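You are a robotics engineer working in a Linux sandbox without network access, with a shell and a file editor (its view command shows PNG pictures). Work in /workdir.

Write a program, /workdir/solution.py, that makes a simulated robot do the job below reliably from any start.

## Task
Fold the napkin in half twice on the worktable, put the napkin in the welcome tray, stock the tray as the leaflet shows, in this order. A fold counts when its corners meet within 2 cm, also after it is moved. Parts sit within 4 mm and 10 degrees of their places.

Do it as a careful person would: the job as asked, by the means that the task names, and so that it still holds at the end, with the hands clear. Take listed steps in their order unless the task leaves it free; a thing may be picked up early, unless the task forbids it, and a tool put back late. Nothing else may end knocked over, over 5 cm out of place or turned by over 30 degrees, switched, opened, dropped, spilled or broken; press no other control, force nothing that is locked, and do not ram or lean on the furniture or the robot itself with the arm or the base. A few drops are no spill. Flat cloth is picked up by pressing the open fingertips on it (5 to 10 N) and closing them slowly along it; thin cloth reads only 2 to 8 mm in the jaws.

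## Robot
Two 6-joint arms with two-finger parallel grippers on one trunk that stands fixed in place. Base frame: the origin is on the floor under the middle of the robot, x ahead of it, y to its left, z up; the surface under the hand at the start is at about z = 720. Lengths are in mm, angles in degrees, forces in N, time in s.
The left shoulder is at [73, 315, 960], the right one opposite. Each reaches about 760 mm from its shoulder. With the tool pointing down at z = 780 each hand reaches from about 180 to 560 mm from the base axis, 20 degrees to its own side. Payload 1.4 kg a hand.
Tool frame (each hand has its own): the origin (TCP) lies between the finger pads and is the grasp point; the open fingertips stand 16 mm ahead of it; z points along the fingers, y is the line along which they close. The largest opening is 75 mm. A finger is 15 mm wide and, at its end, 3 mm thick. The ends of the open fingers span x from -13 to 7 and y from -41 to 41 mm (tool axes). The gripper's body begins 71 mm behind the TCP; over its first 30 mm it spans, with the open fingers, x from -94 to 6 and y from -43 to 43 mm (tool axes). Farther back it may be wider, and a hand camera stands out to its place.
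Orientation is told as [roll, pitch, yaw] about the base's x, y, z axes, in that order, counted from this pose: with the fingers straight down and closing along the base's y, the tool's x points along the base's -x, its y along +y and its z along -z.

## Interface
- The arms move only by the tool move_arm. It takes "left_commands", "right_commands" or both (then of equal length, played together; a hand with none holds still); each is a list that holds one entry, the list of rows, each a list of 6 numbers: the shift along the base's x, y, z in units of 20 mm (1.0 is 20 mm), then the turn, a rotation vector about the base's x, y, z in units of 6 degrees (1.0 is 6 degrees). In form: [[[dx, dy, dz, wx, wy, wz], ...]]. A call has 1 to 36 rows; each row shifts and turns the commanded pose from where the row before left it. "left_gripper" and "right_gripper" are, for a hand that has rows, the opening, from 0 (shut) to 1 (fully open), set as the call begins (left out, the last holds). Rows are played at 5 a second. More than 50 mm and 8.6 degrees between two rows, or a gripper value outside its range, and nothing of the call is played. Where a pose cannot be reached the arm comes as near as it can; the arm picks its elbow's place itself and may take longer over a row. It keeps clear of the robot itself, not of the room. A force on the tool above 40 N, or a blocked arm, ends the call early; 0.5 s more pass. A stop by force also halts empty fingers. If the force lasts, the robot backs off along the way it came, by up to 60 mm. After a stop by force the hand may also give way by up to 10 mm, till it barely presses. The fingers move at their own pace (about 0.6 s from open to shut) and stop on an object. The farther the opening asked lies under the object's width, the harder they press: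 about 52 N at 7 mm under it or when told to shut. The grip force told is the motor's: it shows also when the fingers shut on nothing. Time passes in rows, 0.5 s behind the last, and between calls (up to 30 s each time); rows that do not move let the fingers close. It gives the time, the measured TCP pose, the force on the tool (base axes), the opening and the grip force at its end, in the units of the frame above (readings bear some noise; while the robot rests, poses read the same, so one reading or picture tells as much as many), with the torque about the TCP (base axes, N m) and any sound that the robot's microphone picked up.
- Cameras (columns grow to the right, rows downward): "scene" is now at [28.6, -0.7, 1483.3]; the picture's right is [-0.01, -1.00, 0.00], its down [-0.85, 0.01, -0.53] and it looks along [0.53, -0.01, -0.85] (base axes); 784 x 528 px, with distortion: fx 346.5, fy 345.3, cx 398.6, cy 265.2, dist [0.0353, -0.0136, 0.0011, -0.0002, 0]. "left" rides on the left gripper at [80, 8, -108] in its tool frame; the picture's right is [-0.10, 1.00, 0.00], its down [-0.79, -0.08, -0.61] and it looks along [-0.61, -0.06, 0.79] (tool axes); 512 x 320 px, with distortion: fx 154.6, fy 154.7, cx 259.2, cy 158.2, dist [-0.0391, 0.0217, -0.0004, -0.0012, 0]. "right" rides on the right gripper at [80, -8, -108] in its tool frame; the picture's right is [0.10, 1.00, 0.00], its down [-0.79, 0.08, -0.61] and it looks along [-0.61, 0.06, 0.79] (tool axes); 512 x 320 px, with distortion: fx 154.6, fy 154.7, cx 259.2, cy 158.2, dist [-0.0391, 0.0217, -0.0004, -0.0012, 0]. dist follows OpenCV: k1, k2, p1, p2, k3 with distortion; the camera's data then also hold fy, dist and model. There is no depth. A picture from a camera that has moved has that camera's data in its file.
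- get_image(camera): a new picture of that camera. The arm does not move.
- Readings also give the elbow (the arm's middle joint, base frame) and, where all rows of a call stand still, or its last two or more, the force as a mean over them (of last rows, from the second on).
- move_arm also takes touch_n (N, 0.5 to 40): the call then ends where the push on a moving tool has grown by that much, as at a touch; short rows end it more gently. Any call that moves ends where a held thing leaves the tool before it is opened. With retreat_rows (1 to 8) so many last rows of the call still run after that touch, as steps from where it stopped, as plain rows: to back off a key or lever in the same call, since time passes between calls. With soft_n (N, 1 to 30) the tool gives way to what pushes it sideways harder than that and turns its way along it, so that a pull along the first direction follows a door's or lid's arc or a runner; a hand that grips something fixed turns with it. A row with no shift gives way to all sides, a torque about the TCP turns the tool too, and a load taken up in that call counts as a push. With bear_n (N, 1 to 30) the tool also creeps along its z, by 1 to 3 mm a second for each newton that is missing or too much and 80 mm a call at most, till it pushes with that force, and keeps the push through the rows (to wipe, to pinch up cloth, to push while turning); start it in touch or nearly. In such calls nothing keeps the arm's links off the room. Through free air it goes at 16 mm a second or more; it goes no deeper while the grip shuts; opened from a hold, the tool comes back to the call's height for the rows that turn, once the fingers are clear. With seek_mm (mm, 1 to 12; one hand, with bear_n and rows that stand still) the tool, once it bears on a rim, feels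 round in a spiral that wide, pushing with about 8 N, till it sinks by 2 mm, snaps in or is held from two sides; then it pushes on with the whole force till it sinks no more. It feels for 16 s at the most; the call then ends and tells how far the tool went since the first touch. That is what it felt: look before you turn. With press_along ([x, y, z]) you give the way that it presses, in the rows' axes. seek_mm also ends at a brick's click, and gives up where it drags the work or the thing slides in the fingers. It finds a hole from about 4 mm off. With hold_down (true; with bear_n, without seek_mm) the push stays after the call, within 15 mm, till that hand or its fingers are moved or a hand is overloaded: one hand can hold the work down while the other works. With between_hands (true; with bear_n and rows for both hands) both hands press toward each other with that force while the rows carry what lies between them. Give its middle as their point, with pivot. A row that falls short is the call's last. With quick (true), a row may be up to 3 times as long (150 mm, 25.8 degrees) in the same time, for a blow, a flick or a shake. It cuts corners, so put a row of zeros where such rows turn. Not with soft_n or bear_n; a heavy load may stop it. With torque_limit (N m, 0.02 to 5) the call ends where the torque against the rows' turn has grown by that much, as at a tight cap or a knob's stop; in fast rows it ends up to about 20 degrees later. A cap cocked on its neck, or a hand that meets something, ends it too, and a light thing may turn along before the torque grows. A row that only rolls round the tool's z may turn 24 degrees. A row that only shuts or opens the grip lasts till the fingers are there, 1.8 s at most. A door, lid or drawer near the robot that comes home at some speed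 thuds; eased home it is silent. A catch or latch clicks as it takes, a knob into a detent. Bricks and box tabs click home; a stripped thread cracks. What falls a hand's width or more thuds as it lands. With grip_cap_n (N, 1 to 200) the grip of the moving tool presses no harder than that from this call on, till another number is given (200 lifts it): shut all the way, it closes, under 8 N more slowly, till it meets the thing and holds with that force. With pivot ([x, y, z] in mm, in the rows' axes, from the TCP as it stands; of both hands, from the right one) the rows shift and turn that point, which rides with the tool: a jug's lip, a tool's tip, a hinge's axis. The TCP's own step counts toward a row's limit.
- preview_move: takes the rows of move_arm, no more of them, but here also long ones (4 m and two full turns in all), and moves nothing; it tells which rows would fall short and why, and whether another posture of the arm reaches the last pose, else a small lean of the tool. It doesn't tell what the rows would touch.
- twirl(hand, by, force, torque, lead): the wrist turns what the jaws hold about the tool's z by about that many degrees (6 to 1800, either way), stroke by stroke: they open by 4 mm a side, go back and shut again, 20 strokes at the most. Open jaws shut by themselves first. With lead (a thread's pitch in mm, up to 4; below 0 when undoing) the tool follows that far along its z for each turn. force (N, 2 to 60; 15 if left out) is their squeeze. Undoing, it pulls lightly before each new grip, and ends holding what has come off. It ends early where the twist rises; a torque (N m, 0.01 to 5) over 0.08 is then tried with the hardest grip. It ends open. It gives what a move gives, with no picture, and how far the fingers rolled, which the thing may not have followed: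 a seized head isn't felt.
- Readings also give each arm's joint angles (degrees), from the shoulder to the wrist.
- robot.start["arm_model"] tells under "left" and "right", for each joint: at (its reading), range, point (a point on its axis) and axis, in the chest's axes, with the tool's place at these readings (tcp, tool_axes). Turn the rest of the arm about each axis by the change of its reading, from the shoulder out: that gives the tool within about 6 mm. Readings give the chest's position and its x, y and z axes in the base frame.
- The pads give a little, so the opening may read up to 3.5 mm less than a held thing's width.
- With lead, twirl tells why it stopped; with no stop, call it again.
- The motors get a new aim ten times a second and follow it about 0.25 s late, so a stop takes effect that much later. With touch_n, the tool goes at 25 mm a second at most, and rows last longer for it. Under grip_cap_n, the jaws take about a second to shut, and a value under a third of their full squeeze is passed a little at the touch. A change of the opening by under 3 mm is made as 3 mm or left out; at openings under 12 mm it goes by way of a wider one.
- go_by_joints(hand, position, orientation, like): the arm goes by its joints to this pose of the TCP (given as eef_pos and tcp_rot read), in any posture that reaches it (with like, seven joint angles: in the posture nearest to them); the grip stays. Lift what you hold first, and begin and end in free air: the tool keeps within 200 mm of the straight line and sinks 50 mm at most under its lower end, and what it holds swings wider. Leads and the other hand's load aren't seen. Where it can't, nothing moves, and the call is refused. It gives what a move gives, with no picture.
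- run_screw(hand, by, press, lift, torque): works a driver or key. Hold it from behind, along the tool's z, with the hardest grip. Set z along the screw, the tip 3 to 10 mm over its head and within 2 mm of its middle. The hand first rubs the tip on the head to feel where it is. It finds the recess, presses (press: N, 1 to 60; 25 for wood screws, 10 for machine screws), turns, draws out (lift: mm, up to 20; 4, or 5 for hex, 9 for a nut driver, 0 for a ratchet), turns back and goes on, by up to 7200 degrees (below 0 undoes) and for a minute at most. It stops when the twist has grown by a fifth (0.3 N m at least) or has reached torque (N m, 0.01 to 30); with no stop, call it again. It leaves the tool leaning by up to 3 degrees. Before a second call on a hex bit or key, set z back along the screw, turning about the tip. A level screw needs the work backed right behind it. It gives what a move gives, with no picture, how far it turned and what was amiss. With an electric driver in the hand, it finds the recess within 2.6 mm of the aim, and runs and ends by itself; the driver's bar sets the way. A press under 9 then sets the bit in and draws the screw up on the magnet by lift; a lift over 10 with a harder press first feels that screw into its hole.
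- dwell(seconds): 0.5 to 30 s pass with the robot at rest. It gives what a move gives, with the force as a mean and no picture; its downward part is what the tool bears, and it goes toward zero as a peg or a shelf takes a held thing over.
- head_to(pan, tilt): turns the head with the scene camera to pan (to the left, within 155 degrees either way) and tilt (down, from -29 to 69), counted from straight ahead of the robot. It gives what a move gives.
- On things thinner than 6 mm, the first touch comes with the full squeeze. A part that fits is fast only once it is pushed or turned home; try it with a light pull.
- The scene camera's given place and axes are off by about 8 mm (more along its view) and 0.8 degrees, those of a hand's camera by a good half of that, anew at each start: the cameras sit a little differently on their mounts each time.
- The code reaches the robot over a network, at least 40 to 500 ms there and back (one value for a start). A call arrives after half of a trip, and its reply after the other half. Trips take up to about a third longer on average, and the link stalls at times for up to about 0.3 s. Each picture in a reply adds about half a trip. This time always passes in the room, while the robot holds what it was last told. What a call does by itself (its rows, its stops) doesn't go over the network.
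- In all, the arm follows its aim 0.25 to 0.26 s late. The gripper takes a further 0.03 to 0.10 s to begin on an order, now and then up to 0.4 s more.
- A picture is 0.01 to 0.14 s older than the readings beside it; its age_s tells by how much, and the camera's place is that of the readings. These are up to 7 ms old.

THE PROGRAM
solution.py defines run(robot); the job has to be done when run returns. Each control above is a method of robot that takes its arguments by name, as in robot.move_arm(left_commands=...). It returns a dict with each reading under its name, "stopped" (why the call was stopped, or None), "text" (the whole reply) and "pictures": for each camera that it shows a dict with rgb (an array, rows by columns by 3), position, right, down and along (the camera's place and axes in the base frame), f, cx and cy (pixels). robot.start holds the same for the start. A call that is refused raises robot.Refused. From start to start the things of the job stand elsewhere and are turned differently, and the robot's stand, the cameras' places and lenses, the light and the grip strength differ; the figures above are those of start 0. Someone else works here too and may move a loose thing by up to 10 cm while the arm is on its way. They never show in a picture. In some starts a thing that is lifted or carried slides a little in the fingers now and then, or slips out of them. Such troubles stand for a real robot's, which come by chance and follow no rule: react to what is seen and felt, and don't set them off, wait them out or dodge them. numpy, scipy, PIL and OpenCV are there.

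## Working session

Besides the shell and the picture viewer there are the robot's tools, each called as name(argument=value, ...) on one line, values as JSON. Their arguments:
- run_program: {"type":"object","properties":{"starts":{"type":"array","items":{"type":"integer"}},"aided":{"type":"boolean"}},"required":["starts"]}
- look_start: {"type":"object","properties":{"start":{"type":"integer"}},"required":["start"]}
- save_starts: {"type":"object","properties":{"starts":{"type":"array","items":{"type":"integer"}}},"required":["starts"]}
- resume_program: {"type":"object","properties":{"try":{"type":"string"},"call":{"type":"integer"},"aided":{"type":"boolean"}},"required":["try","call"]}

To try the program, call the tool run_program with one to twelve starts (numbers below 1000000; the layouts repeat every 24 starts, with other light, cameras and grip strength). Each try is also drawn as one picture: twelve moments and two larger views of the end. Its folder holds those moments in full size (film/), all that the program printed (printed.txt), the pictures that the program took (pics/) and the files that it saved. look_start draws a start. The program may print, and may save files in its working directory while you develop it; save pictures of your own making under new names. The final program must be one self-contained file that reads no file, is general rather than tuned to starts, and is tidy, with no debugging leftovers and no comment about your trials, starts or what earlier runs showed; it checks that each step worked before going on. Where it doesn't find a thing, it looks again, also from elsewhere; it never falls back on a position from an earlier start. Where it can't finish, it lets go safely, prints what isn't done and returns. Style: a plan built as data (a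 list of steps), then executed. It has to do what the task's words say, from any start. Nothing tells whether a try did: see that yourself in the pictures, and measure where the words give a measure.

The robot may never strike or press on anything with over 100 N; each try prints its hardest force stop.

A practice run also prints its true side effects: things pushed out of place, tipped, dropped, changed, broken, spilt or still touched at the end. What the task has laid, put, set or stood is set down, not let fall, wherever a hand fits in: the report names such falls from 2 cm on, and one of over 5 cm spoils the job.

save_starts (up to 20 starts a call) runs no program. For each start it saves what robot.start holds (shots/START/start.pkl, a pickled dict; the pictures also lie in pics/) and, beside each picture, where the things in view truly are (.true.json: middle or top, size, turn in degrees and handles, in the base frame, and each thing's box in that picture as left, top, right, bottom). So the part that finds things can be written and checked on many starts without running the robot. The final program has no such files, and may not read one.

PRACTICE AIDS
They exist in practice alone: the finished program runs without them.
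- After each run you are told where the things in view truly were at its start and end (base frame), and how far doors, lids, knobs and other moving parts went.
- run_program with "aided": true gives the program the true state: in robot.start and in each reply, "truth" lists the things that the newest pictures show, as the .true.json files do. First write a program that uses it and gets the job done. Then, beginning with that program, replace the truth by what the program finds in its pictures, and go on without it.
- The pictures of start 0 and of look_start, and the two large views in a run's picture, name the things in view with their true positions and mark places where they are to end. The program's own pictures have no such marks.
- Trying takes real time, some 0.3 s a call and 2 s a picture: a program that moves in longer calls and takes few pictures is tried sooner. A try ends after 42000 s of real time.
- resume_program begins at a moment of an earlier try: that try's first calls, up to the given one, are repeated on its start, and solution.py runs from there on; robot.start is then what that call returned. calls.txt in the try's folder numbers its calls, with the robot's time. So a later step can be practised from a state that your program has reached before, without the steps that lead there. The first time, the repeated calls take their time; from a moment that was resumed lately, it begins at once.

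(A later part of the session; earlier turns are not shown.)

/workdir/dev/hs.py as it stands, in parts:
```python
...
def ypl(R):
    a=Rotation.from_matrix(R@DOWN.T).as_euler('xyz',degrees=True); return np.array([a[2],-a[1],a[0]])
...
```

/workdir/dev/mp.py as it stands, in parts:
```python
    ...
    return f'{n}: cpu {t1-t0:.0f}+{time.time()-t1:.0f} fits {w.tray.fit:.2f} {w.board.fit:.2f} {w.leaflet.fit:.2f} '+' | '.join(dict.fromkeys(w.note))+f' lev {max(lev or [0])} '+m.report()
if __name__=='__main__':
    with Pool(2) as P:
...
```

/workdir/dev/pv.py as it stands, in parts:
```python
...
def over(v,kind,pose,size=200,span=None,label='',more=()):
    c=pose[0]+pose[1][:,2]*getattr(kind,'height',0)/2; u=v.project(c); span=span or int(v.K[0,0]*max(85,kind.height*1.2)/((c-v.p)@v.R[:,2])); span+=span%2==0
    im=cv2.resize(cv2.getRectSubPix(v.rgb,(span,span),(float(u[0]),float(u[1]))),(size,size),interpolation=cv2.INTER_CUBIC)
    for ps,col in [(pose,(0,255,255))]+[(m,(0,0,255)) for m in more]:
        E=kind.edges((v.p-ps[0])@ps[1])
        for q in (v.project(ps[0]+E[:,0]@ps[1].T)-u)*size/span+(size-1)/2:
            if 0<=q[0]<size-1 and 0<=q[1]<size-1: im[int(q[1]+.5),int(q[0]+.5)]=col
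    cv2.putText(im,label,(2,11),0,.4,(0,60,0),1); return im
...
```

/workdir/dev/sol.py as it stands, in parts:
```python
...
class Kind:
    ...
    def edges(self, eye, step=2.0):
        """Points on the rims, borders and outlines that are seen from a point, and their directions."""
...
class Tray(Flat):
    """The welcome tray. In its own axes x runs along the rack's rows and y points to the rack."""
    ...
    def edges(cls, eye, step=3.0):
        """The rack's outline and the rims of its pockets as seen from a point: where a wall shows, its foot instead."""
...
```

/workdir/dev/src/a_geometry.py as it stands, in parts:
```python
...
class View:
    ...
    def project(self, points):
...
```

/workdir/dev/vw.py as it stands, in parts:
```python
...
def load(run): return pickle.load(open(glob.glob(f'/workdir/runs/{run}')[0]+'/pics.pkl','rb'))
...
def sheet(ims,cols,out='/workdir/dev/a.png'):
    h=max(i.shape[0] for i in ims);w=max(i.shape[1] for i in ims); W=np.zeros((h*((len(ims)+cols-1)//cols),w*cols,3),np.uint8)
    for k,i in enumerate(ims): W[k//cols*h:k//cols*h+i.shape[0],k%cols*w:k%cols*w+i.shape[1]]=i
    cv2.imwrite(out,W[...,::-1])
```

```bash
cd /workdir/dev; for s in 840 843 845 848 851; do python pl.py 083_start$s | cut -c1-330 | head -42; done | cut -c1-330 | head -c 22000
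```

```text
== 083_start840

37 left flask ypl [10.4 -0. 0.] w 40 cost 0.1 
51 right flask ypl [81.1 -15. 0.] w 40 cost 1.3 >P ; ! right hand out of reach, approached as far as the arm can: row 30 (row 30: joint 4 at its end (1 is at the shoulder); short by 9.0 mm and 0.0 degrees) ; TROUBLE a hand fell short of its way ['make', 'insert', 'bring_over', 'follow'] 
69 right flask ypl [43. 20. 0.] w 40 cost 0.5 >P ; DOWN [-1. 0.3 0.8] ; SEATED flask [0.1 -0.1 0.] tilt 0 
96 left cranberry jar ypl [8.5 29. -10.8] w 40 cost 1.8 
110 right cranberry jar ypl [89.1 44.7 -0.] w 40 cost 2.9 
125 right cranberry jar ypl [52.4 -5. 0.] w 40 cost 2.7 >P ; DOWN [-2. 0.1 -3.6] ; SEATED cranberry jar [-1.5 -1.4 0.] tilt 0 
158 left apricot jar ypl [-92.7 -20. 1.6] w 48 cost 1.7 
174 right apricot jar ypl [91.2 44.2 -0.8] w 40 cost 2.9 
190 right apricot jar ypl [48. -0. 0.] w 40 cost 2.4 >P ; DOWN [-0.5 0.1 -1.6] ; SEATED apricot jar [-0.2 0.3 0.] tilt 0 
217 left honey jar ypl [-104.1 -10. 0.] w 40 cost 1.3 ; inhand fit 0.69 shift [-4.7 -2.8 5.4] turn [3. -0.9 0.8] err [0.3 -1.9 -1.] tilt 3/4 
233 right honey jar ypl [49.6 -5. 0.] w 40 cost 0.4 >P ; DOWN [-0.5 1.3 0.5] ; SEATED honey jar [1.2 -1. 0.] tilt 0 ; 256 SIGHT heart err [-0.9 -1.7 -0.8] tilt 98/99 moved [-0.6 0.3 -0.6] score 765 fit 0.52 
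260 left heart ypl [90.4 2.1 -0.4] w 22 cost 1.2 
278 right heart ypl [88. 42.9 0.2] w 38 cost 5.8 ; 290 SIGHT heart err [2.4 0.9 0.] tilt 0/0 moved [2. 0.7 0.] score 558 fit 0.67 
293 right heart ypl [38.6 -0. 0.] w 9 cost 0.0 >P ; DOWN [0.6 1.8 -2.] ; SEATED heart [-1.2 -0.1 0.] tilt 0 yaw -2 
320 left bell ypl [86.7 -5. -0.] w 6 cost 0.4 
337 right bell ypl [129.9 5. 0.] w 6 cost 0.7 >P ; TROUBLE the bell is not in the fingers ['stock', 'make', 'pick', 'check_hold'] 
350 right bell ypl [-6.2 -0. 0.] w 31 cost 2.2 >P ; DOWN [1.1 0.1 -2.9] ; SEATED bell [-1.5 -1.6 0.1] tilt 0 yaw -2 
378 left cup ypl [10.1 -0. 0.] w 35 cost 0.1 
393 right cup ypl [58.9 -10. -0.] w 35 cost 2.9 >P ; OFF [-0. -4.5 17.7] true [1. 1.8 12.] DOWN [2.3 -10.5 9.4] ; inhand fit 0.60 shift [5.1 0.5 -7.7] turn [-1.4 1. -0.1] err [1.4 -13.4 10.9] tilt 2/20 ; inhand fit 0.57 shift [2.1 -0.2 -2.4] turn [-0.6 0.3 -0.2] err [2.7 -15.1 11.5] tilt 1/20 ; inhand fit 0.57 shift [-0.4 0.3 0.
468 left cup ypl [11.7 20. 0.] w 35 cost 0.6 
482 right cup ypl [49.6 -0. 0.] w 35 cost 6.5 >P ; TROUBLE the cup cannot be set down as it is held ['make', 'insert', 'bring_over', 'first'] ; 499 OBSERVE cpu 2.6 tray [0.9 -1.2] 0.8 [521.0, -337.0] 166.0 cup 388 [-2.3 1.4 3.5] tilt 86/55 ; TROUBLE the pocket for the cup is out of reach ['stock', 'make', 'next_move'] ; 500 OBSE
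509 right cup ypl [42.5 15. -0.] w 35 cost 8.1 >P ; inhand fit 0.47 shift [-7.8 0.1 -4.3] turn [-0.5 -3.2 0.1] err [0.4 -5.1 1.7] tilt 5/7 ; TROUBLE the cup cannot be set down as it is held ['make', 'insert', 'bring_over', 'first'] ; FAIL cup the cup cannot be set down as it is held 
530 right cup ypl [110. -30. 0.] w 35 cost 3.2 >P ; inhand fit 0.49 shift [-0.2 -0.6 -0.5] turn [-0.4 -0.2 -0.2] err [-0.5 -2.2 -2.2] tilt 1/1 ; inhand fit 0.45 shift [0.1 0.3 -0.6] turn [0.1 0.1 0.] err [-0.2 -2.5 -2.2] tilt 0/1 ; inhand fit 0.49 shift [0.3 -0.1 -0.3] turn [-
== 083_start843

35 left flask ypl [79.9 -24.5 -22.1] w 40 cost 7.3 ; TROUBLE the hand does not get to the flask ['stock', 'make', 'pick'] ; stopped stopped in row 3 (left hand): the arm was blocked (forearm on something outside); the commanded pose is now the measured one 
46 left flask ypl [78.1 -28.5 -22.8] w 40 cost 8.8 ; TROUBLE the hand does not get to the flask ['stock', 'make', 'pick'] ; stopped stopped in row 6 (left hand): the arm was blocked (forearm on something outside); the commanded pose is now the measured one ; TROUBLE stopped in row 6 (left hand): the arm was blocked (forearm on s
66 left flask ypl [78.3 -28.2 -22.7] w 40 cost 10.9 ; TROUBLE the hand does not get to the flask ['stock', 'make', 'pick'] ; stopped stopped in row 6 (left hand): the arm was blocked (forearm on something outside); the commanded pose is now the measured one ; TROUBLE stopped in row 6 (left hand): the arm was blocked (forearm on 
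86 left flask ypl [78.3 -28.1 -22.6] w 40 cost 12.4 ; TROUBLE the hand does not get to the flask ['stock', 'make', 'pick'] ; stopped stopped in row 3 (left hand): the arm was blocked (forearm on something outside); the commanded pose is now the measured one 
97 left flask ypl [78.3 -28. -22.6] w 40 cost 14.0 ; TROUBLE the hand does not get to the flask ['stock', 'make', 'pick'] ; stopped stopped in row 3 (left hand): the arm was blocked (forearm on something outside); the commanded pose is now the measured one 
108 left flask ypl [78.3 -28.1 -22.6] w 40 cost 15.5 ; TROUBLE the hand does not get to the flask ['stock', 'make', 'pick'] ; stopped stopped in row 3 (left hand): the arm was blocked (forearm on something outside); the commanded pose is now the measured one 
119 left flask ypl [78.4 -28. -22.6] w 40 cost 17.1 ; TROUBLE the hand does not get to the flask ['stock', 'make', 'pick'] ; stopped stopped in row 3 (left hand): the arm was blocked (forearm on something outside); the commanded pose is now the measured one 
133 left flask ypl [78.3 -28. -22.5] w 40 cost 18.4 ; TROUBLE the hand does not get to the flask ['stock', 'make', 'pick'] ; FAIL flask the hand does not get to the flask 
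147 left cranberry jar ypl [2.1 28.7 -1.7] w 40 cost 1.8 ; inhand fit 0.48 shift [7.4 0.5 -6.7] turn [0.2 6.9 0.6] err [0.6 4.5 4.6] tilt 98/88 
164 right cranberry jar ypl [91.8 44.5 0.] w 40 cost 2.9 ; inhand fit 0.98 shift [-4.9 1.3 4.3] turn [-0.4 1. -0.] err [6.2 -2.1 -1.2] tilt 1/19 
180 right cranberry jar ypl [55.4 -5. -0.] w 40 cost 0.4 >P ; DOWN [-0.2 0.8 -2.5] ; SEATED cranberry jar [-0.9 0. 0.] tilt 0 
203 left apricot jar ypl [-88.7 -40.2 -0.] w 40 cost 2.7 
219 right apricot jar ypl [54.5 -5. 0.] w 40 cost 0.4 >P ; DOWN [0.6 -0.7 0.7] ; SEATED apricot jar [0.8 -1.5 0.] tilt 0 
248 left honey jar ypl [2.4 -0. 0.] w 40 cost 0.0 
263 right honey jar ypl [54.3 -5. 0.] w 40 cost 0.4 >P ; DOWN [-0.7 -0.4 0.7] ; SEATED honey jar [-1.4 -1.1 0.] tilt 0 ; TROUBLE no hand can take the heart ['stock', 'make', 'pick', 'first'] ; 288 SIGHT cup err [-0. -0.5 -2.8] tilt 2/0 moved [0.6 0.7 -2.8] score 752 fit 0.52 
291 left cup ypl [20.6 -0. 0.] w 35 cost 0.7 
307 left bell ypl [88.2 -5. 0.] w 6 cost 2.2 
323 left cup ypl [30.9 -0. 0.] w 35 cost 0.7 
339 left cup ypl [40.4 -0. 0.] w 35 cost 0.7 
355 left cup ypl [31.1 -0. 0.] w 35 cost 0.7 
371 left cup ypl [39.9 -0. 0.] w 35 cost 0.7 
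386 left cup ypl [40.6 -0. 0.] w 35 cost 0.7 
401 left cup ypl [31.8 -0. 0.] w 35 cost 0.7 
416 left cup ypl [40.5 -0. 0.] w 35 cost 0.7 ; FAIL heart no hand can take the heart 
432 right bell ypl [57.6 20. -0.] w 31 cost 3.1 >P ; TROUBLE the hand does not get to the bell ['stock', 'make', 'pick'] 
443 right bell ypl [17. 25. 0.] w 31 cost 3.4 >P ; DOWN [-0.3 0.4 -1.2] ; SEATED bell [-1.1 -1.4 0.1] tilt 0 yaw -5 ; 463 SIGHT cup err [-1.6 -0.8 -0.1] tilt 0/0 moved [-0.9 -0.8 -0.1] score 631 fit 0.58 
466 left cup ypl [10.7 -0. 0.] w 35 cost 0.0 
481 right cup ypl [48.1 -5. 0.] w 35 cost 1.1 >P ; DOWN [-2.7 1.5 3.6] ; SEATED cup [1.1 -0.8 0.] tilt 0 
505 left cup ypl [40. -0. 0.] w 35 cost 0.0 
521 right cup ypl [50.8 -5. 0.] w 35 cost 1.1 >P ; DOWN [-0.1 0.1 -0.4] ; SEATED cup [-0.1 0.1 0.] tilt 0
== 083_start845

37 left flask ypl [91.5 9.1 -0.] w 40 cost 0.7 
54 right flask ypl [89.9 44.5 -0.1] w 40 cost 3.0 
68 right flask ypl [42.1 20. 0.] w 40 cost 0.5 >P ; DOWN [-2.7 -0.1 -0.4] ; SEATED flask [-1.5 0.3 0.] tilt 0 
98 left cranberry jar ypl [-109.2 -5. 0.] w 40 cost 0.9 
114 right cranberry jar ypl [49.2 -5. 0.] w 40 cost 1.6 >P ; DOWN [-3.1 -0.4 -3.6] ; SEATED cranberry jar [-2.5 0.3 0.] tilt 0 
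145 right apricot jar ypl [87.3 20.2 -6.4] w 48 cost 3.0 
161 left apricot jar ypl [24.1 -35.1 -12.2] w 40 cost 4.0 
177 right apricot jar ypl [53.6 -5. -0.] w 40 cost 1.4 >P ; OFF [2.4 -0.2 18.2] true [1.5 0.3 21.] DOWN [4.9 -3.6 8.] ; DOWN [0.5 -0.8 -2.] ; SEATED apricot jar [-0.5 0.3 0.] tilt 0 
211 left honey jar ypl [1.2 29.6 0.] w 40 cost 1.9 
228 right honey jar ypl [91.3 44.9 -0.2] w 40 cost 3.0 
242 right honey jar ypl [45.6 -5. 0.] w 40 cost 0.4 >P ; inhand fit 0.47 shift [-2. -0.3 11.] turn [-0.6 -1.3 -0.] err [1. 5.4 4.7] tilt 1/1 ; rack fit 0.44 [-0.7 6.6 1.1] [0.3 0.5 0.2] ; rack fit 0.46 [0.3 8.6 -0.6] [0.3 -0. 0.9] ; rack fit 0.45 [-0.2 9.8 0.3] [0.3 -0.3 0.9] ; rack fit 0.35 [0.7 9.7 0.2] [0.3 -0.9 0.8] ; inhand
275 right honey jar ypl [39.8 25. -0.] w 40 cost 1.3 >P ; rack fit 0.34 [8.2 -10.1 -2.9] [-0.3 0.6 -0.6] ; TROUBLE the tray is not where it was seen ['stock', 'make', 'insert', 'aim'] 
295 right honey jar ypl [53. -5. 0.] w 40 cost 1.9 >P ; rack fit 0.38 [9.2 8.5 1.3] [-0.1 0.3 0.3] ; TROUBLE the tray is not where it was seen ['stock', 'make', 'insert', 'aim'] 
315 right honey jar ypl [-29.8 -35. 0.] w 40 cost 3.0 >P ; rack fit 0.54 [0.3 2.2 -0.3] [0.1 -0.4 0.1] ; rack fit 0.58 [-0.6 3.2 -0.6] [-0.1 -0.1 0.1] ; rack fit 0.54 [-0.6 4.1 -0.9] [-0.2 -0.1 0.1] ; DOWN [0.6 -1.6 2.1] ; SEATED honey jar [0.5 -1.7 0.] tilt 0 ; 339 SIGHT heart err [-0.5 -2.1 -1.] tilt 98/99 moved [-0.5 -1. -0.8
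343 left heart ypl [99.4 1.8 -0.2] w 22 cost 1.3 
361 right heart ypl [88.7 43.3 -0.5] w 38 cost 5.8 ; ! stopped in row 18 (right hand): the held thing left the tool; the commanded pose is now the measured one ; stopped stopped in row 18 (right hand): the held thing left the tool; the commanded pose is now the measured one ; TROUBLE stopped in row 18 (right hand): the held thin
374 right heart ypl [57.9 43.2 0.1] w 38 cost 7.2 ; inhand fit 0.55 shift [13.9 -0.4 -5.1] turn [0.5 3.4 -0.3] err [1.7 -0.4 2.4] tilt 4/3 ; 386 SIGHT heart err [0.4 0.5 0.] tilt 0/0 moved [1.7 -1.8 0.] score 569 fit 0.68 
390 right heart ypl [39.8 -0. 0.] w 9 cost 0.0 >P ; ! stopped in row 7 (right hand): the held thing left the tool; the commanded pose is now the measured one ; stopped stopped in row 7 (right hand): the held thing left the tool; the commanded pose is now the measured one ; TROUBLE stopped in row 7 (right hand): the held thing le
404 right heart ypl [128. -5. 0.] w 38 cost 1.1 >P ; inhand fit 0.61 shift [-3.4 0.3 -5.2] turn [0.3 -3. -0.5] err [1.7 10.3 6.] tilt 5/2 ; rack fit 0.52 [-0.6 7.4 0.6] [-0.6 0. -0.9] ; rack fit 0.48 [-1.5 7.2 -1.1] [-0.4 -0.7 -0.6] ; rack fit 0.50 [-0.6 6.8 -3.6] [-0.8 -1.1 -1.2] ; rack fit 0.53 [-0.1 7.4 -3.3] [-0.6 -1.4 -0.8]
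478 right heart ypl [38.2 25. 0.] w 38 cost 1.6 >P ; rack fit 0.57 [-0.3 5.7 0.3] [-0.1 0.5 -0.3] ; inhand fit 0.48 shift [0.2 -1.1 0.1] turn [1. 1.3 0.] err [1.1 6. -0.6] tilt 2/3 ; rack fit 0.52 [-0.8 8.2 1.] [0.4 0.6 1.2] ; OFF [-0.5 -0.5 13.9] true [0. -0.8 16.] DOWN [-4.1 -5. 9.5] ; rack fit 0.49 [-0.4 8.1 1.8] [0.5 0.7 1.3
== 083_start848
32 SIGHT flask err [11.2 10.1 2.2] tilt 1/0 moved [13.3 10.6 2.2] score 1435 fit 0.74 
39 left flask ypl [-10.2 5. 0.] w 40 cost 0.1 
55 right flask ypl [38.1 40. 0.] w 40 cost 2.5 >P ; OFF [-0.3 -0.2 15.5] true [1.8 0.3 14.] DOWN [5.7 -0.8 13.6] ; OFF [-3.5 0.2 12.] true [1.8 0.3 10.] DOWN [1. -0.6 7.4] ; stopped stopped in row 2 (right hand): it sank and bears again, or is held from two sides; the commanded pose is now the measured one ; SEEK [7.6 -1.7 -4.9]
105 left cranberry jar ypl [-44.3 25. -0.] w 40 cost 0.9 ; 117 SIGHT cranberry jar err [4.2 1.5 -6.3] tilt 1/0 moved [1.6 3.6 -6.3] score 2019 fit 0.75 
121 right cranberry jar ypl [47.7 50. 0.] w 40 cost 3.9 >P ; DOWN [-1.7 0.1 -1.8] ; SEATED cranberry jar [-1.3 -0.7 0.] tilt 0 
144 right apricot jar ypl [51.3 40. -0.] w 40 cost 4.0 >P ; DOWN [-0. -0.6 -1.8] ; SEATED apricot jar [1.6 2.3 0.] tilt 0 
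174 left honey jar ypl [-117.8 -15. 0.] w 40 cost 1.4 ; TROUBLE the hand does not get to the honey jar ['stock', 'make', 'pick'] 
185 left honey jar ypl [-17.1 15. -0.] w 40 cost 0.3 ; 197 SIGHT honey jar err [2.4 1.3 -6.1] tilt 2/0 moved [-0.5 2.7 -6.1] score 2066 fit 0.76 
200 right honey jar ypl [45.1 45. 0.] w 40 cost 4.5 >P ; rack fit 0.18 [0.9 11.4 -0.8] [-1. 1.3 -1.8] ; SET [2.3 -2.3 -9.7] F [-0.5 -1.2 3.5] ; TROUBLE the tray is not where it was seen ['stock', 'make', 'insert', 'aim'] ; 224 SIGHT honey jar err [2.6 1.1 -6.] tilt 1/0 moved [3.6 1.1 -6.] score 2134 fit 0.79 
227 right honey jar ypl [46.6 45. 0.] w 40 cost 6.0 >P ; rack fit 0.28 [-2.1 5.3 -0.8] [-0.1 1.3 0.] ; SET [3.8 2.9 -9.] F [-2.9 -3.3 4.1] ; TROUBLE the tray is not where it was seen ['stock', 'make', 'insert', 'aim'] ; 250 SIGHT honey jar err [3. 1.5 -6.] tilt 1/0 moved [3.4 1.2 -6.] score 2031 fit 0.76 
254 right honey jar ypl [45.3 45. -0.] w 40 cost 7.5 >P ; rack fit 0.26 [2.4 11.8 -0.1] [0.4 0. 3.2] ; SET [3.8 2.4 -9.5] F [-0.8 -0.9 4.4] ; TROUBLE the tray is not where it was seen ['stock', 'make', 'insert', 'aim'] ; 278 SIGHT honey jar err [2.7 1.8 -6.] tilt 1/0 moved [3.3 0.9 -6.] score 1945 fit 0.73 
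281 right honey jar ypl [45.6 45. 0.] w 40 cost 9.0 >P ; rack fit 0.23 [-1.9 6.2 -0.2] [-0.5 1.4 0.1] ; SET [3.5 -0.7 -9.6] F [-0.1 -2.9 4.] ; TROUBLE the tray is not where it was seen ['stock', 'make', 'insert', 'aim'] ; 305 SIGHT honey jar err [2.5 1.6 -6.] tilt 1/0 moved [3.3 0.8 -6.] score 2005 fit 0.74 
308 right honey jar ypl [37.4 45. 0.] w 40 cost 10.5 >P ; rack fit 0.18 [0.2 10.4 -0.7] [-0.6 1.1 -1.2] ; SET [1.8 2. -9.9] F [-0.2 -1.7 3.9] ; TROUBLE the tray is not where it was seen ['stock', 'make', 'insert', 'aim'] ; 332 SIGHT honey jar err [3.1 2.1 -6.] tilt 1/0 moved [3.5 1.2 -6.] score 2045 fit 0.77 
336 right honey jar ypl [45.9 45. 0.] w 40 cost 12.0 >P ; rack fit 0.33 [-6. 5.8 3.4] [-1.8 1.5 -0.1] ; SET [3.5 -0. -9.] F [-2.3 -2.6 3.] ; TROUBLE the tray is not where it was seen ['stock', 'make', 'insert', 'aim'] ; 359 SIGHT honey jar err [2.4 1.7 -5.9] tilt 3/0 moved [3.6 0.8 -5.9] score 1825 fit 0.71 
362 right honey jar ypl [44.9 45. -0.] w 40 cost 13.5 >P ; rack fit 0.23 [-3.1 11.9 1.4] [-0.2 0.4 1.8] ; TROUBLE the tray is not where it was seen ['stock', 'make', 'insert', 'aim'] 
389 right honey jar ypl [40.2 45. 0.] w 40 cost 15.0 >P ; rack fit 0.44 [1.8 5.8 -1.8] [2.4 -0. 0.4] ; rack fit 0.53 [1.6 5.7 -4.] [2.5 0.4 0.4] ; rack fit 0.47 [0.4 2.4 -3.3] [2. 0.2 -0.1] ; DOWN [1.2 0.9 1.5] ; SEATED honey jar [0.5 -0.7 0.] tilt 0 
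417 left heart ypl [-90.1 -0.7 0.] w 22 cost 2.1 ; SET [-0.7 2. -6.8] F [-3.1 5.2 1.9] ; 431 SIGHT heart err [7.7 21.1 1.4] tilt 102/99 moved [15.4 22.1 1.6] score 259 fit 0.50 ; TROUBLE the heart is not where it was seen ['stock', 'make', 'pick', 'sight'] ; 440 SIGHT heart err [5.7 18.2 1.1] tilt 103/99 moved [13.4 19.2 1.3] sc
465 left heart ypl [-117.9 1. 1.4] w 22 cost 3.7 ; 479 SIGHT heart err [2.5 8.3 -3.8] tilt 96/99 moved [4.4 12.2 -3.6] score 444 fit 0.68 ; 483 SIGHT heart err [1.5 3.2 -5.8] tilt 98/99 moved [-1. -5.1 -2.] score 1044 fit 0.78 
487 right heart ypl [58.4 1.9 0.8] w 22 cost 2.3 ; SET [-1.5 -1.9 -5.1] F [-4.3 -4.8 4.6] ; 500 SIGHT heart err [8.4 18. 0.8] tilt 105/99 moved [7.9 14.9 1.] score 212 fit 0.61 ; TROUBLE the heart is not where it was seen ['stock', 'make', 'pick', 'sight'] ; 509 SIGHT heart err [3.6 9.1 -3.5] tilt 95/99 moved [3.1 5.9 -3.3] scor
516 left heart ypl [-118.6 0. 1.2] w 22 cost 2.7 ; 530 SIGHT heart err [3. 9.2 -3.9] tilt 95/99 moved [4.2 
== 083_start851
4 OBSERVE cpu 7.0 tray [-0.3 1.7] -0.3 [470.0, -355.0] 9.0 flask 1527 [-30.4 0.9 0.] tilt 90/90 ; 16 OBSERVE cpu 1.1 tray [-0.4 1.7] -0.3 [470.0, -355.0] 9.0 flask 1521 [-30.4 0.9 0.] tilt 90/90 ; 30 OBSERVE cpu 1.1 tray [-0.4 1.7] -0.3 [470.0, -355.0] 9.0 flask 1512 [-30.4 0.9 0.] tilt 90/90 
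39 left flask ypl [-3.4 29. -0.] w 40 cost 2.6 
56 right flask ypl [90.8 44.4 -0.] w 40 cost 3.0 
72 right flask ypl [40.3 -0. 0.] w 40 cost 0.0 >P ; OFF [0.7 -0. 15.2] true [2.2 1.4 10.] DOWN [-1.7 -0. 4.9] ; OFF [0.8 -0.1 14.4] true [2.2 1.4 9.] DOWN [0.4 0.3 4.8] ; SEEK [0.4 -0.9 4.8] ; OFF [7.5 1.1 13.] true [1.9 0.6 11.] DOWN [-0.8 -0.4 10.2] ; SEEK [-11.1 -8.1 3.1] ; SEATED flask [-66.1 -41.4 -40.] tilt 107 
115 left cranberry jar ypl [-105. -5. -0.] w 40 cost 1.0 
130 right cranberry jar ypl [46.3 -5. 0.] w 40 cost 0.4 >P ; DOWN [-2.1 0.4 -1.] ; SEATED cranberry jar [-2.5 -1.1 0.] tilt 0 
151 left apricot jar ypl [-94.9 -40.5 -0.] w 40 cost 2.7 ; SET [6.1 -0.5 -5.9] F [-2.3 2.7 4.1] 
166 right apricot jar ypl [45.6 -5. 0.] w 40 cost 0.4 >P ; DOWN [0.9 -1.2 -1.1] ; SEATED apricot jar [-0. 0.3 0.] tilt 0 
194 left honey jar ypl [-81.2 -21. 6.9] w 48 cost 1.1 
209 right honey jar ypl [88.8 45.4 0.] w 40 cost 3.0 
224 right honey jar ypl [42.1 -0. 0.] w 40 cost 0.4 >P ; OFF [1.2 0.9 15.2] true [-1.5 1.6 16.] DOWN [2.8 0.9 9.1] ; DOWN [-1. -0. -1.3] ; SEATED honey jar [-2.5 1.6 0.] tilt 0 ; 258 SIGHT heart err [-0.9 -2.3 -0.8] tilt 98/99 moved [-0.8 -1.4 -0.6] score 772 fit 0.51 
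261 left heart ypl [89.7 1.9 -0.6] w 22 cost 1.5 
279 right heart ypl [87.4 42.6 -0.3] w 38 cost 5.8 ; 291 SIGHT heart err [2.2 1.6 0.] tilt 0/0 moved [2.2 1.3 0.] score 498 fit 0.60 
295 right heart ypl [39.8 -0. 0.] w 9 cost 0.0 >P ; DOWN [1.1 0.1 -0.6] ; SEATED heart [-1. 1.5 0.] tilt 0 yaw 0 ; 314 SIGHT bell err [-0.1 5.9 -1.3] tilt 4/0 moved [-0.4 5.4 -1.2] score 1298 fit 0.85 
318 right bell ypl [89.4 35. -0.] w 6 cost 3.3 >P ; DOWN [1.7 -1. 2.2] ; SEATED bell [0.5 0.3 0.1] tilt 0 yaw 1 ; 340 SIGHT cup err [0. 1.3 -0.1] tilt 0/0 moved [-0.9 0.1 -0.1] score 588 fit 0.49 
344 left cup ypl [0.2 -0. 0.] w 35 cost 0.0 
360 right cup ypl [44. -5. 0.] w 35 cost 1.1 >P ; OFF [-3.9 1.1 18.1] true [2. -0. 10.] DOWN [-3.1 1.3 6.7] ; OFF [-6.2 0.9 19.7] true [4. -1. 10.] DOWN [-5. 1.4 7.1] ; stopped stopped in row 2 (right hand): it sank and bears again, or is held from two sides; the commanded pose is now the measured one ; SEEK [-2.7 -1.9 1.8] ; SE
402 left cup ypl [0.6 -0. 0.] w 35 cost 0.0 
417 right cup ypl [40.8 -0. 0.] w 35 cost 1.2 >P ; inhand fit 0.74 shift [-5.5 -0.2 -2.1] turn [-0.4 -1.4 -0.1] err [-0.3 2.1 -1.2] tilt 3/2 ; OFF [-5. -4.1 18.5] true [1.4 2.1 14.] DOWN [-4.1 -3.4 8.8] ; inhand fit 0.58 shift [7. 1.4 -5.] turn [-3. 3.7 0.3] err [-10.8 -4. 7.4] tilt 5/7 ; OFF [0.8 -1.3 18.6] true [10.4 8.1 13.] 
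```

```bash
cd /workdir/dev; for s in 844 846 850 853 857 862; do python pl.py 083_start$s | grep -v "DOWN \[[-0-9. ]*\] ; SEATED [a-z ]*\[[-0-2. ]*\] tilt 0 *\(yaw -\?[0-5]\)\? *$" | grep ";\|==" | cut -c1-420; done | head -c 9000; echo; grep -h "SEATED\|FAIL" ../runs/083_start8{40,43,44,45,46,48,50,51,53,57,62}/log.txt | grep -v "tilt 0" | cut -c1-120; tail -3 ../runs/083_start840/log.txt | cut -c1-200
```

```text
== 083_start844
53 right flask ypl [41.3 20. -0.] w 40 cost 0.5 >P ; inhand fit 0.47 shift [-2.8 0.6 -4.9] turn [-0.1 -1.8 0.] err [-1.1 -2.8 1.3] tilt 1/2 ; TROUBLE the flask cannot be set down as it is held ['make', 'insert', 'bring_over', 'first'] 
75 right flask ypl [102.3 -15. -0.] w 40 cost 2.1 >P ; ! right hand out of reach, approached as far as the arm can: row 16 (row 16: the arm can't take that pose from this posture; short by 2.0 mm and 5.0 degrees) ; TROUBLE a hand fell short of its way ['make', 'insert', 'bring_over', 'follow'] 
98 right flask ypl [41.5 25. -0.] w 40 cost 2.3 >P ; OFF [-5.1 1.9 15.2] true [-4.3 0.3 16.] DOWN [-4.7 -0.5 8.8] ; DOWN [-1.3 -0.9 -0.] ; SEATED flask [-1.3 0.3 0.] tilt 0 
132 right cranberry jar ypl [65.5 30. 0.] w 40 cost 1.6 >P ; DOWN [-0.8 -1.8 -1.3] ; SEATED cranberry jar [-3. -2.1 0.] tilt 0 ; 154 SIGHT apricot jar err [-0.7 5.6 -2.3] tilt 90/90 moved [1.6 6. -2.3] score 2324 fit 0.89 
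157 left apricot jar ypl [-3.8 -10.2 -0.1] w 40 cost 0.6 ; SET [1.9 2.1 -5.] F [-2.5 0.9 5.3] 
210 right apricot jar ypl [34.6 -5. 0.] w 40 cost 2.0 >P ; OFF [1.3 -2.2 15.1] true [1.2 -2.4 18.] DOWN [1.9 -6.2 5.9] ; DOWN [-2.1 -1.9 -3.7] ; SEATED apricot jar [0.2 -0.4 0.] tilt 0 
250 left honey jar ypl [-29.8 -0. 0.] w 40 cost 0.1 ; inhand fit 0.63 shift [-5.6 0.3 -3.] turn [-1.5 0.3 0.2] err [-0.9 -0.3 -1.1] tilt 2/1 
264 right honey jar ypl [33.8 -5. 0.] w 40 cost 0.4 >P ; inhand fit 0.71 shift [-0.3 0.3 -5.7] turn [-0.3 -0.5 -0.] err [0.1 -7.8 -2.5] tilt 1/1 ; DOWN [-1.3 1.6 -0.6] ; SEATED honey jar [-1.5 1.2 0.] tilt 0 
294 left heart ypl [-63.5 -0. 0.] w 9 cost 0.2 ; inhand fit 0.53 shift [0.5 -0.9 7.8] turn [0.5 -0.3 -0.5] err [0.8 -0.4 -5.6] tilt 0/0 ; SET [7.3 -3.9 -5.6] F [-1.9 2.3 2.7] ; 306 SIGHT heart err [-1.2 2.3 0.] tilt 1/0 moved [-2.4 3.2 0.] score 577 fit 0.69 
309 right heart ypl [-39.8 -0. 0.] w 9 cost 0.4 >P ; DOWN [-1.3 0.2 -1.6] ; SEATED heart [-2.1 -0.3 0.] tilt 0 yaw 0 
350 right bell ypl [130.9 5. 0.] w 6 cost 0.8 >P ; TROUBLE the bell is not in the fingers ['stock', 'make', 'pick', 'check_hold'] 
361 right bell ypl [40.7 -5. 0.] w 31 cost 3.3 >P ; inhand fit 0.56 shift [-1.9 -1. -6.4] turn [0.3 -3.2 0.4] err [-1. -0.9 2.9] tilt 3/1 ; OFF [-2. -3.4 16.] true [0.7 0.5 10.1] DOWN [-4.2 -3.9 4.4] ; SEATED bell [-1.3 0.5 0.1] tilt 0 yaw -1 ; 382 SIGHT cup err [-3.6 -0.7 -2.1] tilt 88/86 moved [-0. -1.1 -2.1] score 672 fit 0.59 
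386 left cup ypl [-86.9 38.1 -0.2] w 35 cost 4.7 ; inhand fit 0.18 shift [-2.7 2.9 -2.8] turn [-1.8 -3.5 -1.7] err [4.4 5.5 -3.9] tilt 4/4 
403 right cup ypl [-9.5 -15. -0.] w 35 cost 3.1 >P ; inhand fit 0.48 shift [-1.9 -0.2 0.3] turn [-1.2 -0. -0.5] err [-1. 4.7 -1.3] tilt 2/2 ; TROUBLE the cup cannot be set down as it is held ['make', 'insert', 'bring_over', 'first'] ; 421 SIGHT cup err [0.5 4.9 -2.2] tilt 2/0 moved [-0.4 1.6 -2.2] score 994 fit 0.77 
424 right cup ypl [50.2 20. 0.] w 35 cost 3.0 >P ; DOWN [1.7 -1.2 3.] ; SEATED cup [6.4 -1.1 3.] tilt 50 
472 right cup ypl [87. 47.5 0.1] w 35 cost 3.2 ; inhand fit 0.48 shift [-3. 0.4 -0.2] turn [0.4 0.1 0.5] err [-1.1 -2.6 -0.7] tilt 0/3 
488 right cup ypl [30.5 -5. 0.] w 35 cost 1.1 >P ; DOWN [-1.6 0.4 2.2] ; SEATED cup [-0.6 0.1 0.] tilt 0
== 083_start846
50 right flask ypl [37. -0. 0.] w 40 cost 0.0 >P ; DOWN [1.6 1.1 0.8] ; SEATED flask [1.1 -0.6 0.] tilt 0 
84 left cranberry jar ypl [-0.5 39.5 -0.] w 40 cost 2.4 ; inhand fit 0.63 shift [-5.3 -1.1 2.7] turn [-1. 2.6 -0.4] err [-0.6 -7.1 1.] tilt 94/91 
99 right cranberry jar ypl [90.8 39.2 0.1] w 40 cost 3.4 ; 110 OBSERVE cpu 1.1 tray [-0.7 0.1] 0.2 [494.0, -302.0] 30.0 cranb 501 [-8.9 -2.1 0.] tilt 0/0 
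115 right cranberry jar ypl [45.7 -5. 0.] w 40 cost 0.5 >P ; DOWN [-1.2 0.4 -1.5] ; SEATED cranberry jar [0.5 -0.1 0.] tilt 0 ; 138 SIGHT apricot jar err [-7.8 2. -3.2] tilt 91/90 moved [-7.1 3.7 -3.2] score 1751 fit 0.86 
160 right apricot jar ypl [45.5 -5. -0.] w 40 cost 0.4 >P ; DOWN [0.8 0.8 -0.8] ; SEATED apricot jar [-0.2 1.4 0.] tilt 0 
182 left honey jar ypl [31.7 -0. 0.] w 40 cost 0.1 ; 195 SIGHT honey jar err [-41.7 29. -1.5] tilt 4/0 moved [9.4 -6.4 -1.5] score 1484 fit 0.64 
199 right honey jar ypl [47.4 -5. -0.] w 40 cost 0.4 >P ; TROUBLE the honey jar is not in the fingers ['stock', 'make', 'pick', 'check_hold'] 
209 right honey jar ypl [16.2 25. 0.] w 40 cost 1.4 >P ; DOWN [0. 1.2 -1.6] ; SEATED honey jar [-1.8 -1.1 0.] tilt 0 
252 right heart ypl [117.6 42.8 -0.3] w 38 cost 6.6 ; SET [3.1 -0.1 -5.3] F [-0.3 -1.2 0.8] ; 265 SIGHT heart err [1.5 -0.3 0.6] tilt 2/0 moved [1.4 -0.1 0.6] score 582 fit 0.67 
269 right heart ypl [39.3 -0. 0.] w 9 cost 0.0 >P ; inhand fit 0.67 shift [1.2 0.5 7.2] turn [-0.8 -0.7 -0.6] err [1.2 2.3 -5.5] tilt 1/1 ; OFF [0.5 0.3 10.1] true [-2.5 -0.4 16.] DOWN [1.1 -0.1 4.8] ; DOWN [0.2 1. -6.4] ; SEATED heart [-1.5 -1.4 0.] tilt 0 yaw -2 
319 right bell ypl [-39.9 -0. 0.] w 6 cost 0.3 >P ; DOWN [-5.3 -4.6 2.7] ; SEATED bell [-0. 2.6 0.1] tilt 0 yaw -9 
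361 right cup ypl [47.6 -5. 0.] w 35 cost 1.1 >P ; OFF [-4.5 -2.5 16.6] true [1.7 2.2 12.] DOWN [-2.4 -3.6 5.4] ; inhand fit 0.43 shift [1.6 1.8 -2.3] turn [-1.8 -0.2 0.9] err [-10.7 -4.8 8.9] tilt 5/6 ; OFF [-2.5 0.6 21.7] true [9.7 6.2 12.] DOWN [-3.5 -2. 9.3] ; SEEK [-5.7 -3.3 4.1] ; SEATED cup [-5.3 -0.8 2.] tilt 56 
401 left cup ypl [11.7 -0. 0.] w 35 cost 0.1 ; inhand fit 0.65 shift [5.9 -0.5 0.9] turn [1. 3. -0.] err [0.3 -1.5 -1.1] tilt 4/2 
417 right cup ypl [34.9 -0. 0.] w 35 cost 1.2 >P ; OFF [5. 0.3 16.3] true [4.5 2.1 16.] DOWN [4.1 1. 10.5] ; inhand fit 0.49 shift [-0.3 -0. -0.] turn [0.1 -0.3 -0.] err [-2.5 -0.4 0.1] tilt 2/4 ; OFF [1.6 0.2 15.9] true [3.5 1.1 13.] DOWN [2.1 -2.2 13.4] ; stopped stopped in row 2 (right hand): it sank and bears again, or is held from two sides; the commanded pose is now the measured one ; SEEK [-4.4 -0.9 3.7] ; SEA
== 083_start850
70 right flask ypl [43.6 -0. 0.] w 40 cost 0.0 >P ; OFF [0. -0. 14.8] true [-0.7 -0.8 16.] DOWN [-0.6 1.4 8.7] ; DOWN [-0.9 0. -3.] ; SEATED flask [-1.7 -0.8 0.] tilt 0 
117 right cranberry jar ypl [36.2 -5. 0.] w 40 cost 0.8 >P ; DOWN [-0.2 0.1 -1.5] ; SEATED cranberry jar [-1.4 -0.4 0.] tilt 0 
183 right honey jar ypl [42.2 -5. 0.] w 40 cost 0.4 >P ; DOWN [1.6 0.2 -1.1] ; SEATED honey jar [0.2 -0.6 0.] tilt 0 ; 207 SIGHT heart err [-1.6 -3. -0.6] tilt 98/99 moved [0.7 -2.5 -0.4] score 629 fit 0.63 
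243 right heart ypl [39.1 -0. 0.] w 9 cost 0.4 >P ; DOWN [-0.6 1.3 1.6] ; SEATED heart [-1.9 -1.2 0.] tilt 0 yaw -3 ; 268 SIGHT bell err [0.2 -2.6 0.] tilt 90/90 moved [3. -3.2 0.] score 728 fit 0.52 
271 left bell ypl [3.2 -0. -0.1] w 31 cost 1.6 ; inhand fit 0.51 shift [1.6 0.2 6.2] turn [0.4 4.3 0.6] err [-3.9 -1.4 -2.2] tilt 87/92 
306 right bell ypl [95.9 5. 0.] w 6 cost 0.6 >P ; rack fit 0.52 [-1. -1.3 0.1] [-0.7 -0.8 0.1] ; DOWN [-0.1 0.9 0.4] ; SEATED bell [-0.1 -0.6 0.1] tilt 0 yaw 1 
346 right cup ypl [40.2 -5. 0.] w 35 cost 1.1 >P ; DOWN [-0.9 0.3 3.3] ; SEATED cup [-0.4 1.1 0.] tilt 0 
375 left cup ypl [-1.3 45.7 -0.] w 35 cost 3.2 ; TROUBLE the hand does not get to the cup ['stock', 'make', 'pick'] 
385 left cup ypl [-1.8 42.8 0.] w 32 cost 4.3 ; SET [1.8 -1.6 -4.8] F [-4.6 1.9 4.7] 
418 right cup ypl [42.4 -5. 0.] w 35 cost 1.1 >P ; inhand fit 0.63 shift [5.8 -0.7 -3.6] turn [0.3 3.6 0.3] err [-7. -6.4 5.7] tilt 6/4 ; OFF [-5.1 -4. 20.] true [2.6 5.1 11.] DOWN [-2.4 -3.5 16.9] ; OFF [-1.1 -2.1 8.8] true [0.6 -1.9 7.] DOWN [2.8 -1.6 7.] ; SEEK [2.7 -3.1 6.4] ; OFF [-3.1 1. 15.3] true [-2.4 1.1 15.] DOWN [-5.3 -0.1 8.6] ; SEEK [-4.8 -3.7 4.2] ; SEATED cup [1.6 -1.9 1.] tilt 60
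== 083_start853
69 right flask ypl [51.1 -5. 0.] w 40 cost 1.1 >P ; inhand fit 0.63 shift [-2.5 -1.4 -5.7] turn [1. -1.2 0.1] err [1.6 -1. 2.9] tilt 3/1 ; DOWN [-1.9 -0.3 0.1] ; SEATED flask [-2.5 -0.7 0.] tilt 0 
98 left cranberry jar ypl [-1.1 28.9 0.] w 40 cost 3.4 ; inhand fit 0.50 shift [6.7 1.2 1.8] turn [-0.4 -4.8 -2.] err [0.1 -0.2 0.6] tilt 87/91 
113 right cranberry jar ypl [88.9 39.6 -0.2] w 40 cost 3.8 ; 126 SIGHT cranberry jar err [0.6 1.8 -0.1] tilt 8/0 moved [1.7 2.2 -0.1] score 1871 fit 0.78 
129 right cranberry jar ypl [67. 3.4 -0.2] w 40 cost 1.9 >P ; inhand fit 0.71 shift [3.3 -1.9 -0.2] turn [1.4 8.1 0.3] err [1.5 0.2 -0.] tilt 7/7 ; DOWN [-0.5 -0.1 -2.3] ; SEATED cranberry jar [-1.5 1.3 0.] tilt 0 
157 right apricot jar ypl [60.4 30. 0.] w 40 cost 1.6 >P ; DOWN [-0.5 0.3 -1.] ; SEATED apricot jar [-2.5 0.3 0.] tilt 0 ; 177 SIGHT honey jar err [-63.1 -23.4 0.] tilt 0/0 moved [2. 1.1 0.] score -78 fit 0.03 ; TROUBLE the honey jar is not where it was seen ['stock', 'make', 'pick', 'sight'] 
203 right honey jar ypl [56.5 -5. 0.] w 40 cost 0.4 >P ; DOWN [1. 0.2 0.4] ; SEATED honey jar [0.5 1.3 0.] tilt 0 
244 right heart ypl [129. -0. 0.] w 9 cost 0.5 >P ; DOWN [1.7 -0.6 0.3] ; SEATED heart [1. -0.8 0.] tilt 0 yaw -3 
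265 left bell ypl [118. -5. -0.] w 6 cost 0.4 ; SET [0.8 0.8 5.7] F [-3.8 5.2 2.2] 
282 right bell ypl [132.8 5. 0.] w 6 cost 0.7 >P ; DOWN [-0.1 0.9 0.6] ; SEATED bell [-1. -1.
[521 1316s 1639r] FAIL cup the cup cannot be set down as it is held
[135 274s 448r] FAIL flask the hand does not get to the flask
[423 872s 1060r] FAIL heart no hand can take the heart
[445 1115s 1396r] SEATED cup [ 6.4 -1.1  3. ] tilt 50
[504 1399s 2342r] SEATED heart [-3.   0.2 13. ] tilt 7 yaw -12
[392 861s 1079r] SEATED cup [-5.3 -0.8  2. ] tilt 56
[450 967s 1191r] SEATED cup [-9.5  3.1  2. ] tilt 55
[565 1415s 1575r] FAIL heart the heart is not where it was seen
[696 1702s 1896r] SEATED cup [-2.7  8.5  3. ] tilt 46
[468 978s 1186r] SEATED cup [ 1.6 -1.9  1. ] tilt 60
[106 254s 448r] SEATED flask [-66.1 -41.4 -40. ] tilt 107
[576 1441s 1831r] FAIL cup the cup is not where it was seen
[128 350s 553r] SEATED cranberry jar [ 0.4 -1.2  0. ] tilt 180
[335 803s 1067r] SEATED heart [ 18.  -1. -12.] tilt 82 yaw 1
[422 999s 1251r] SEATED cup [ 6.7 -2.4  4. ] tilt 35
[542 1366s 1687r]   grip right 42.7 0.1N nib [ 424.9 -402.7  742.3] [ 87.2 -28.9   0. ] F [0.7 0.6 2.7]
[544 1369s 1690r] SEATED cup [ 0.3 -3.   0. ] tilt 0
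[547 1378s 1700r] OBSERVE cpu 1.5 tray [ 0.7 -0.9] 0.8 [521.0, -337.0] 166.0
```

```bash
cd /workdir/dev; cat > t108.py <<'E'
from pv import *
import hl
def show(p,size=330,span=171):
    v=p['view']; im=v.rgb.copy(); w=copy.copy(v); w.rgb=im; q=p['parts'][0]
    out=over(w,q.kind,q.pose,size,span=span,label=f"{p['run']} {p['n']} {q.kind.name} {hl.ypl(p['pose'][1]).round()}")
    if 'rack' in p:
        r=p['rack']; E=Tray.edges((v.p-r[0])@r[1]+Tray.KEY)[:,0]-Tray.KEY; u=v.project(q.middle)
        for k in (v.project(r[0]+E@r[1].T)-u)*size/span+(size-1)/2:
            if 0<=k[0]<size-2 and 0<=k[1]<size-2: out[int(k[1]):int(k[1])+2,int(k[0]):int(k[0])+2]=(0,0,255)
    return out
if __name__=='__main__':
    ims=[]
    for a in sys.argv[2:]:
        r,ns=a.split(':'); P=load(f'{sys.argv[1]}_start{r}')
        for n in map(int,ns.split(',')):
            p=min((p for p in P if p.get('what') in('inhand','sight')),key=lambda p:abs(p['n']-n)); p['run']=r; ims.append(show(p))
    sheet(ims,4)
E
python t108.py 083 840:399,405 851:366,372,421,427 845:246,279 848:204,431 851:76,84
```

```text
(no output)
```

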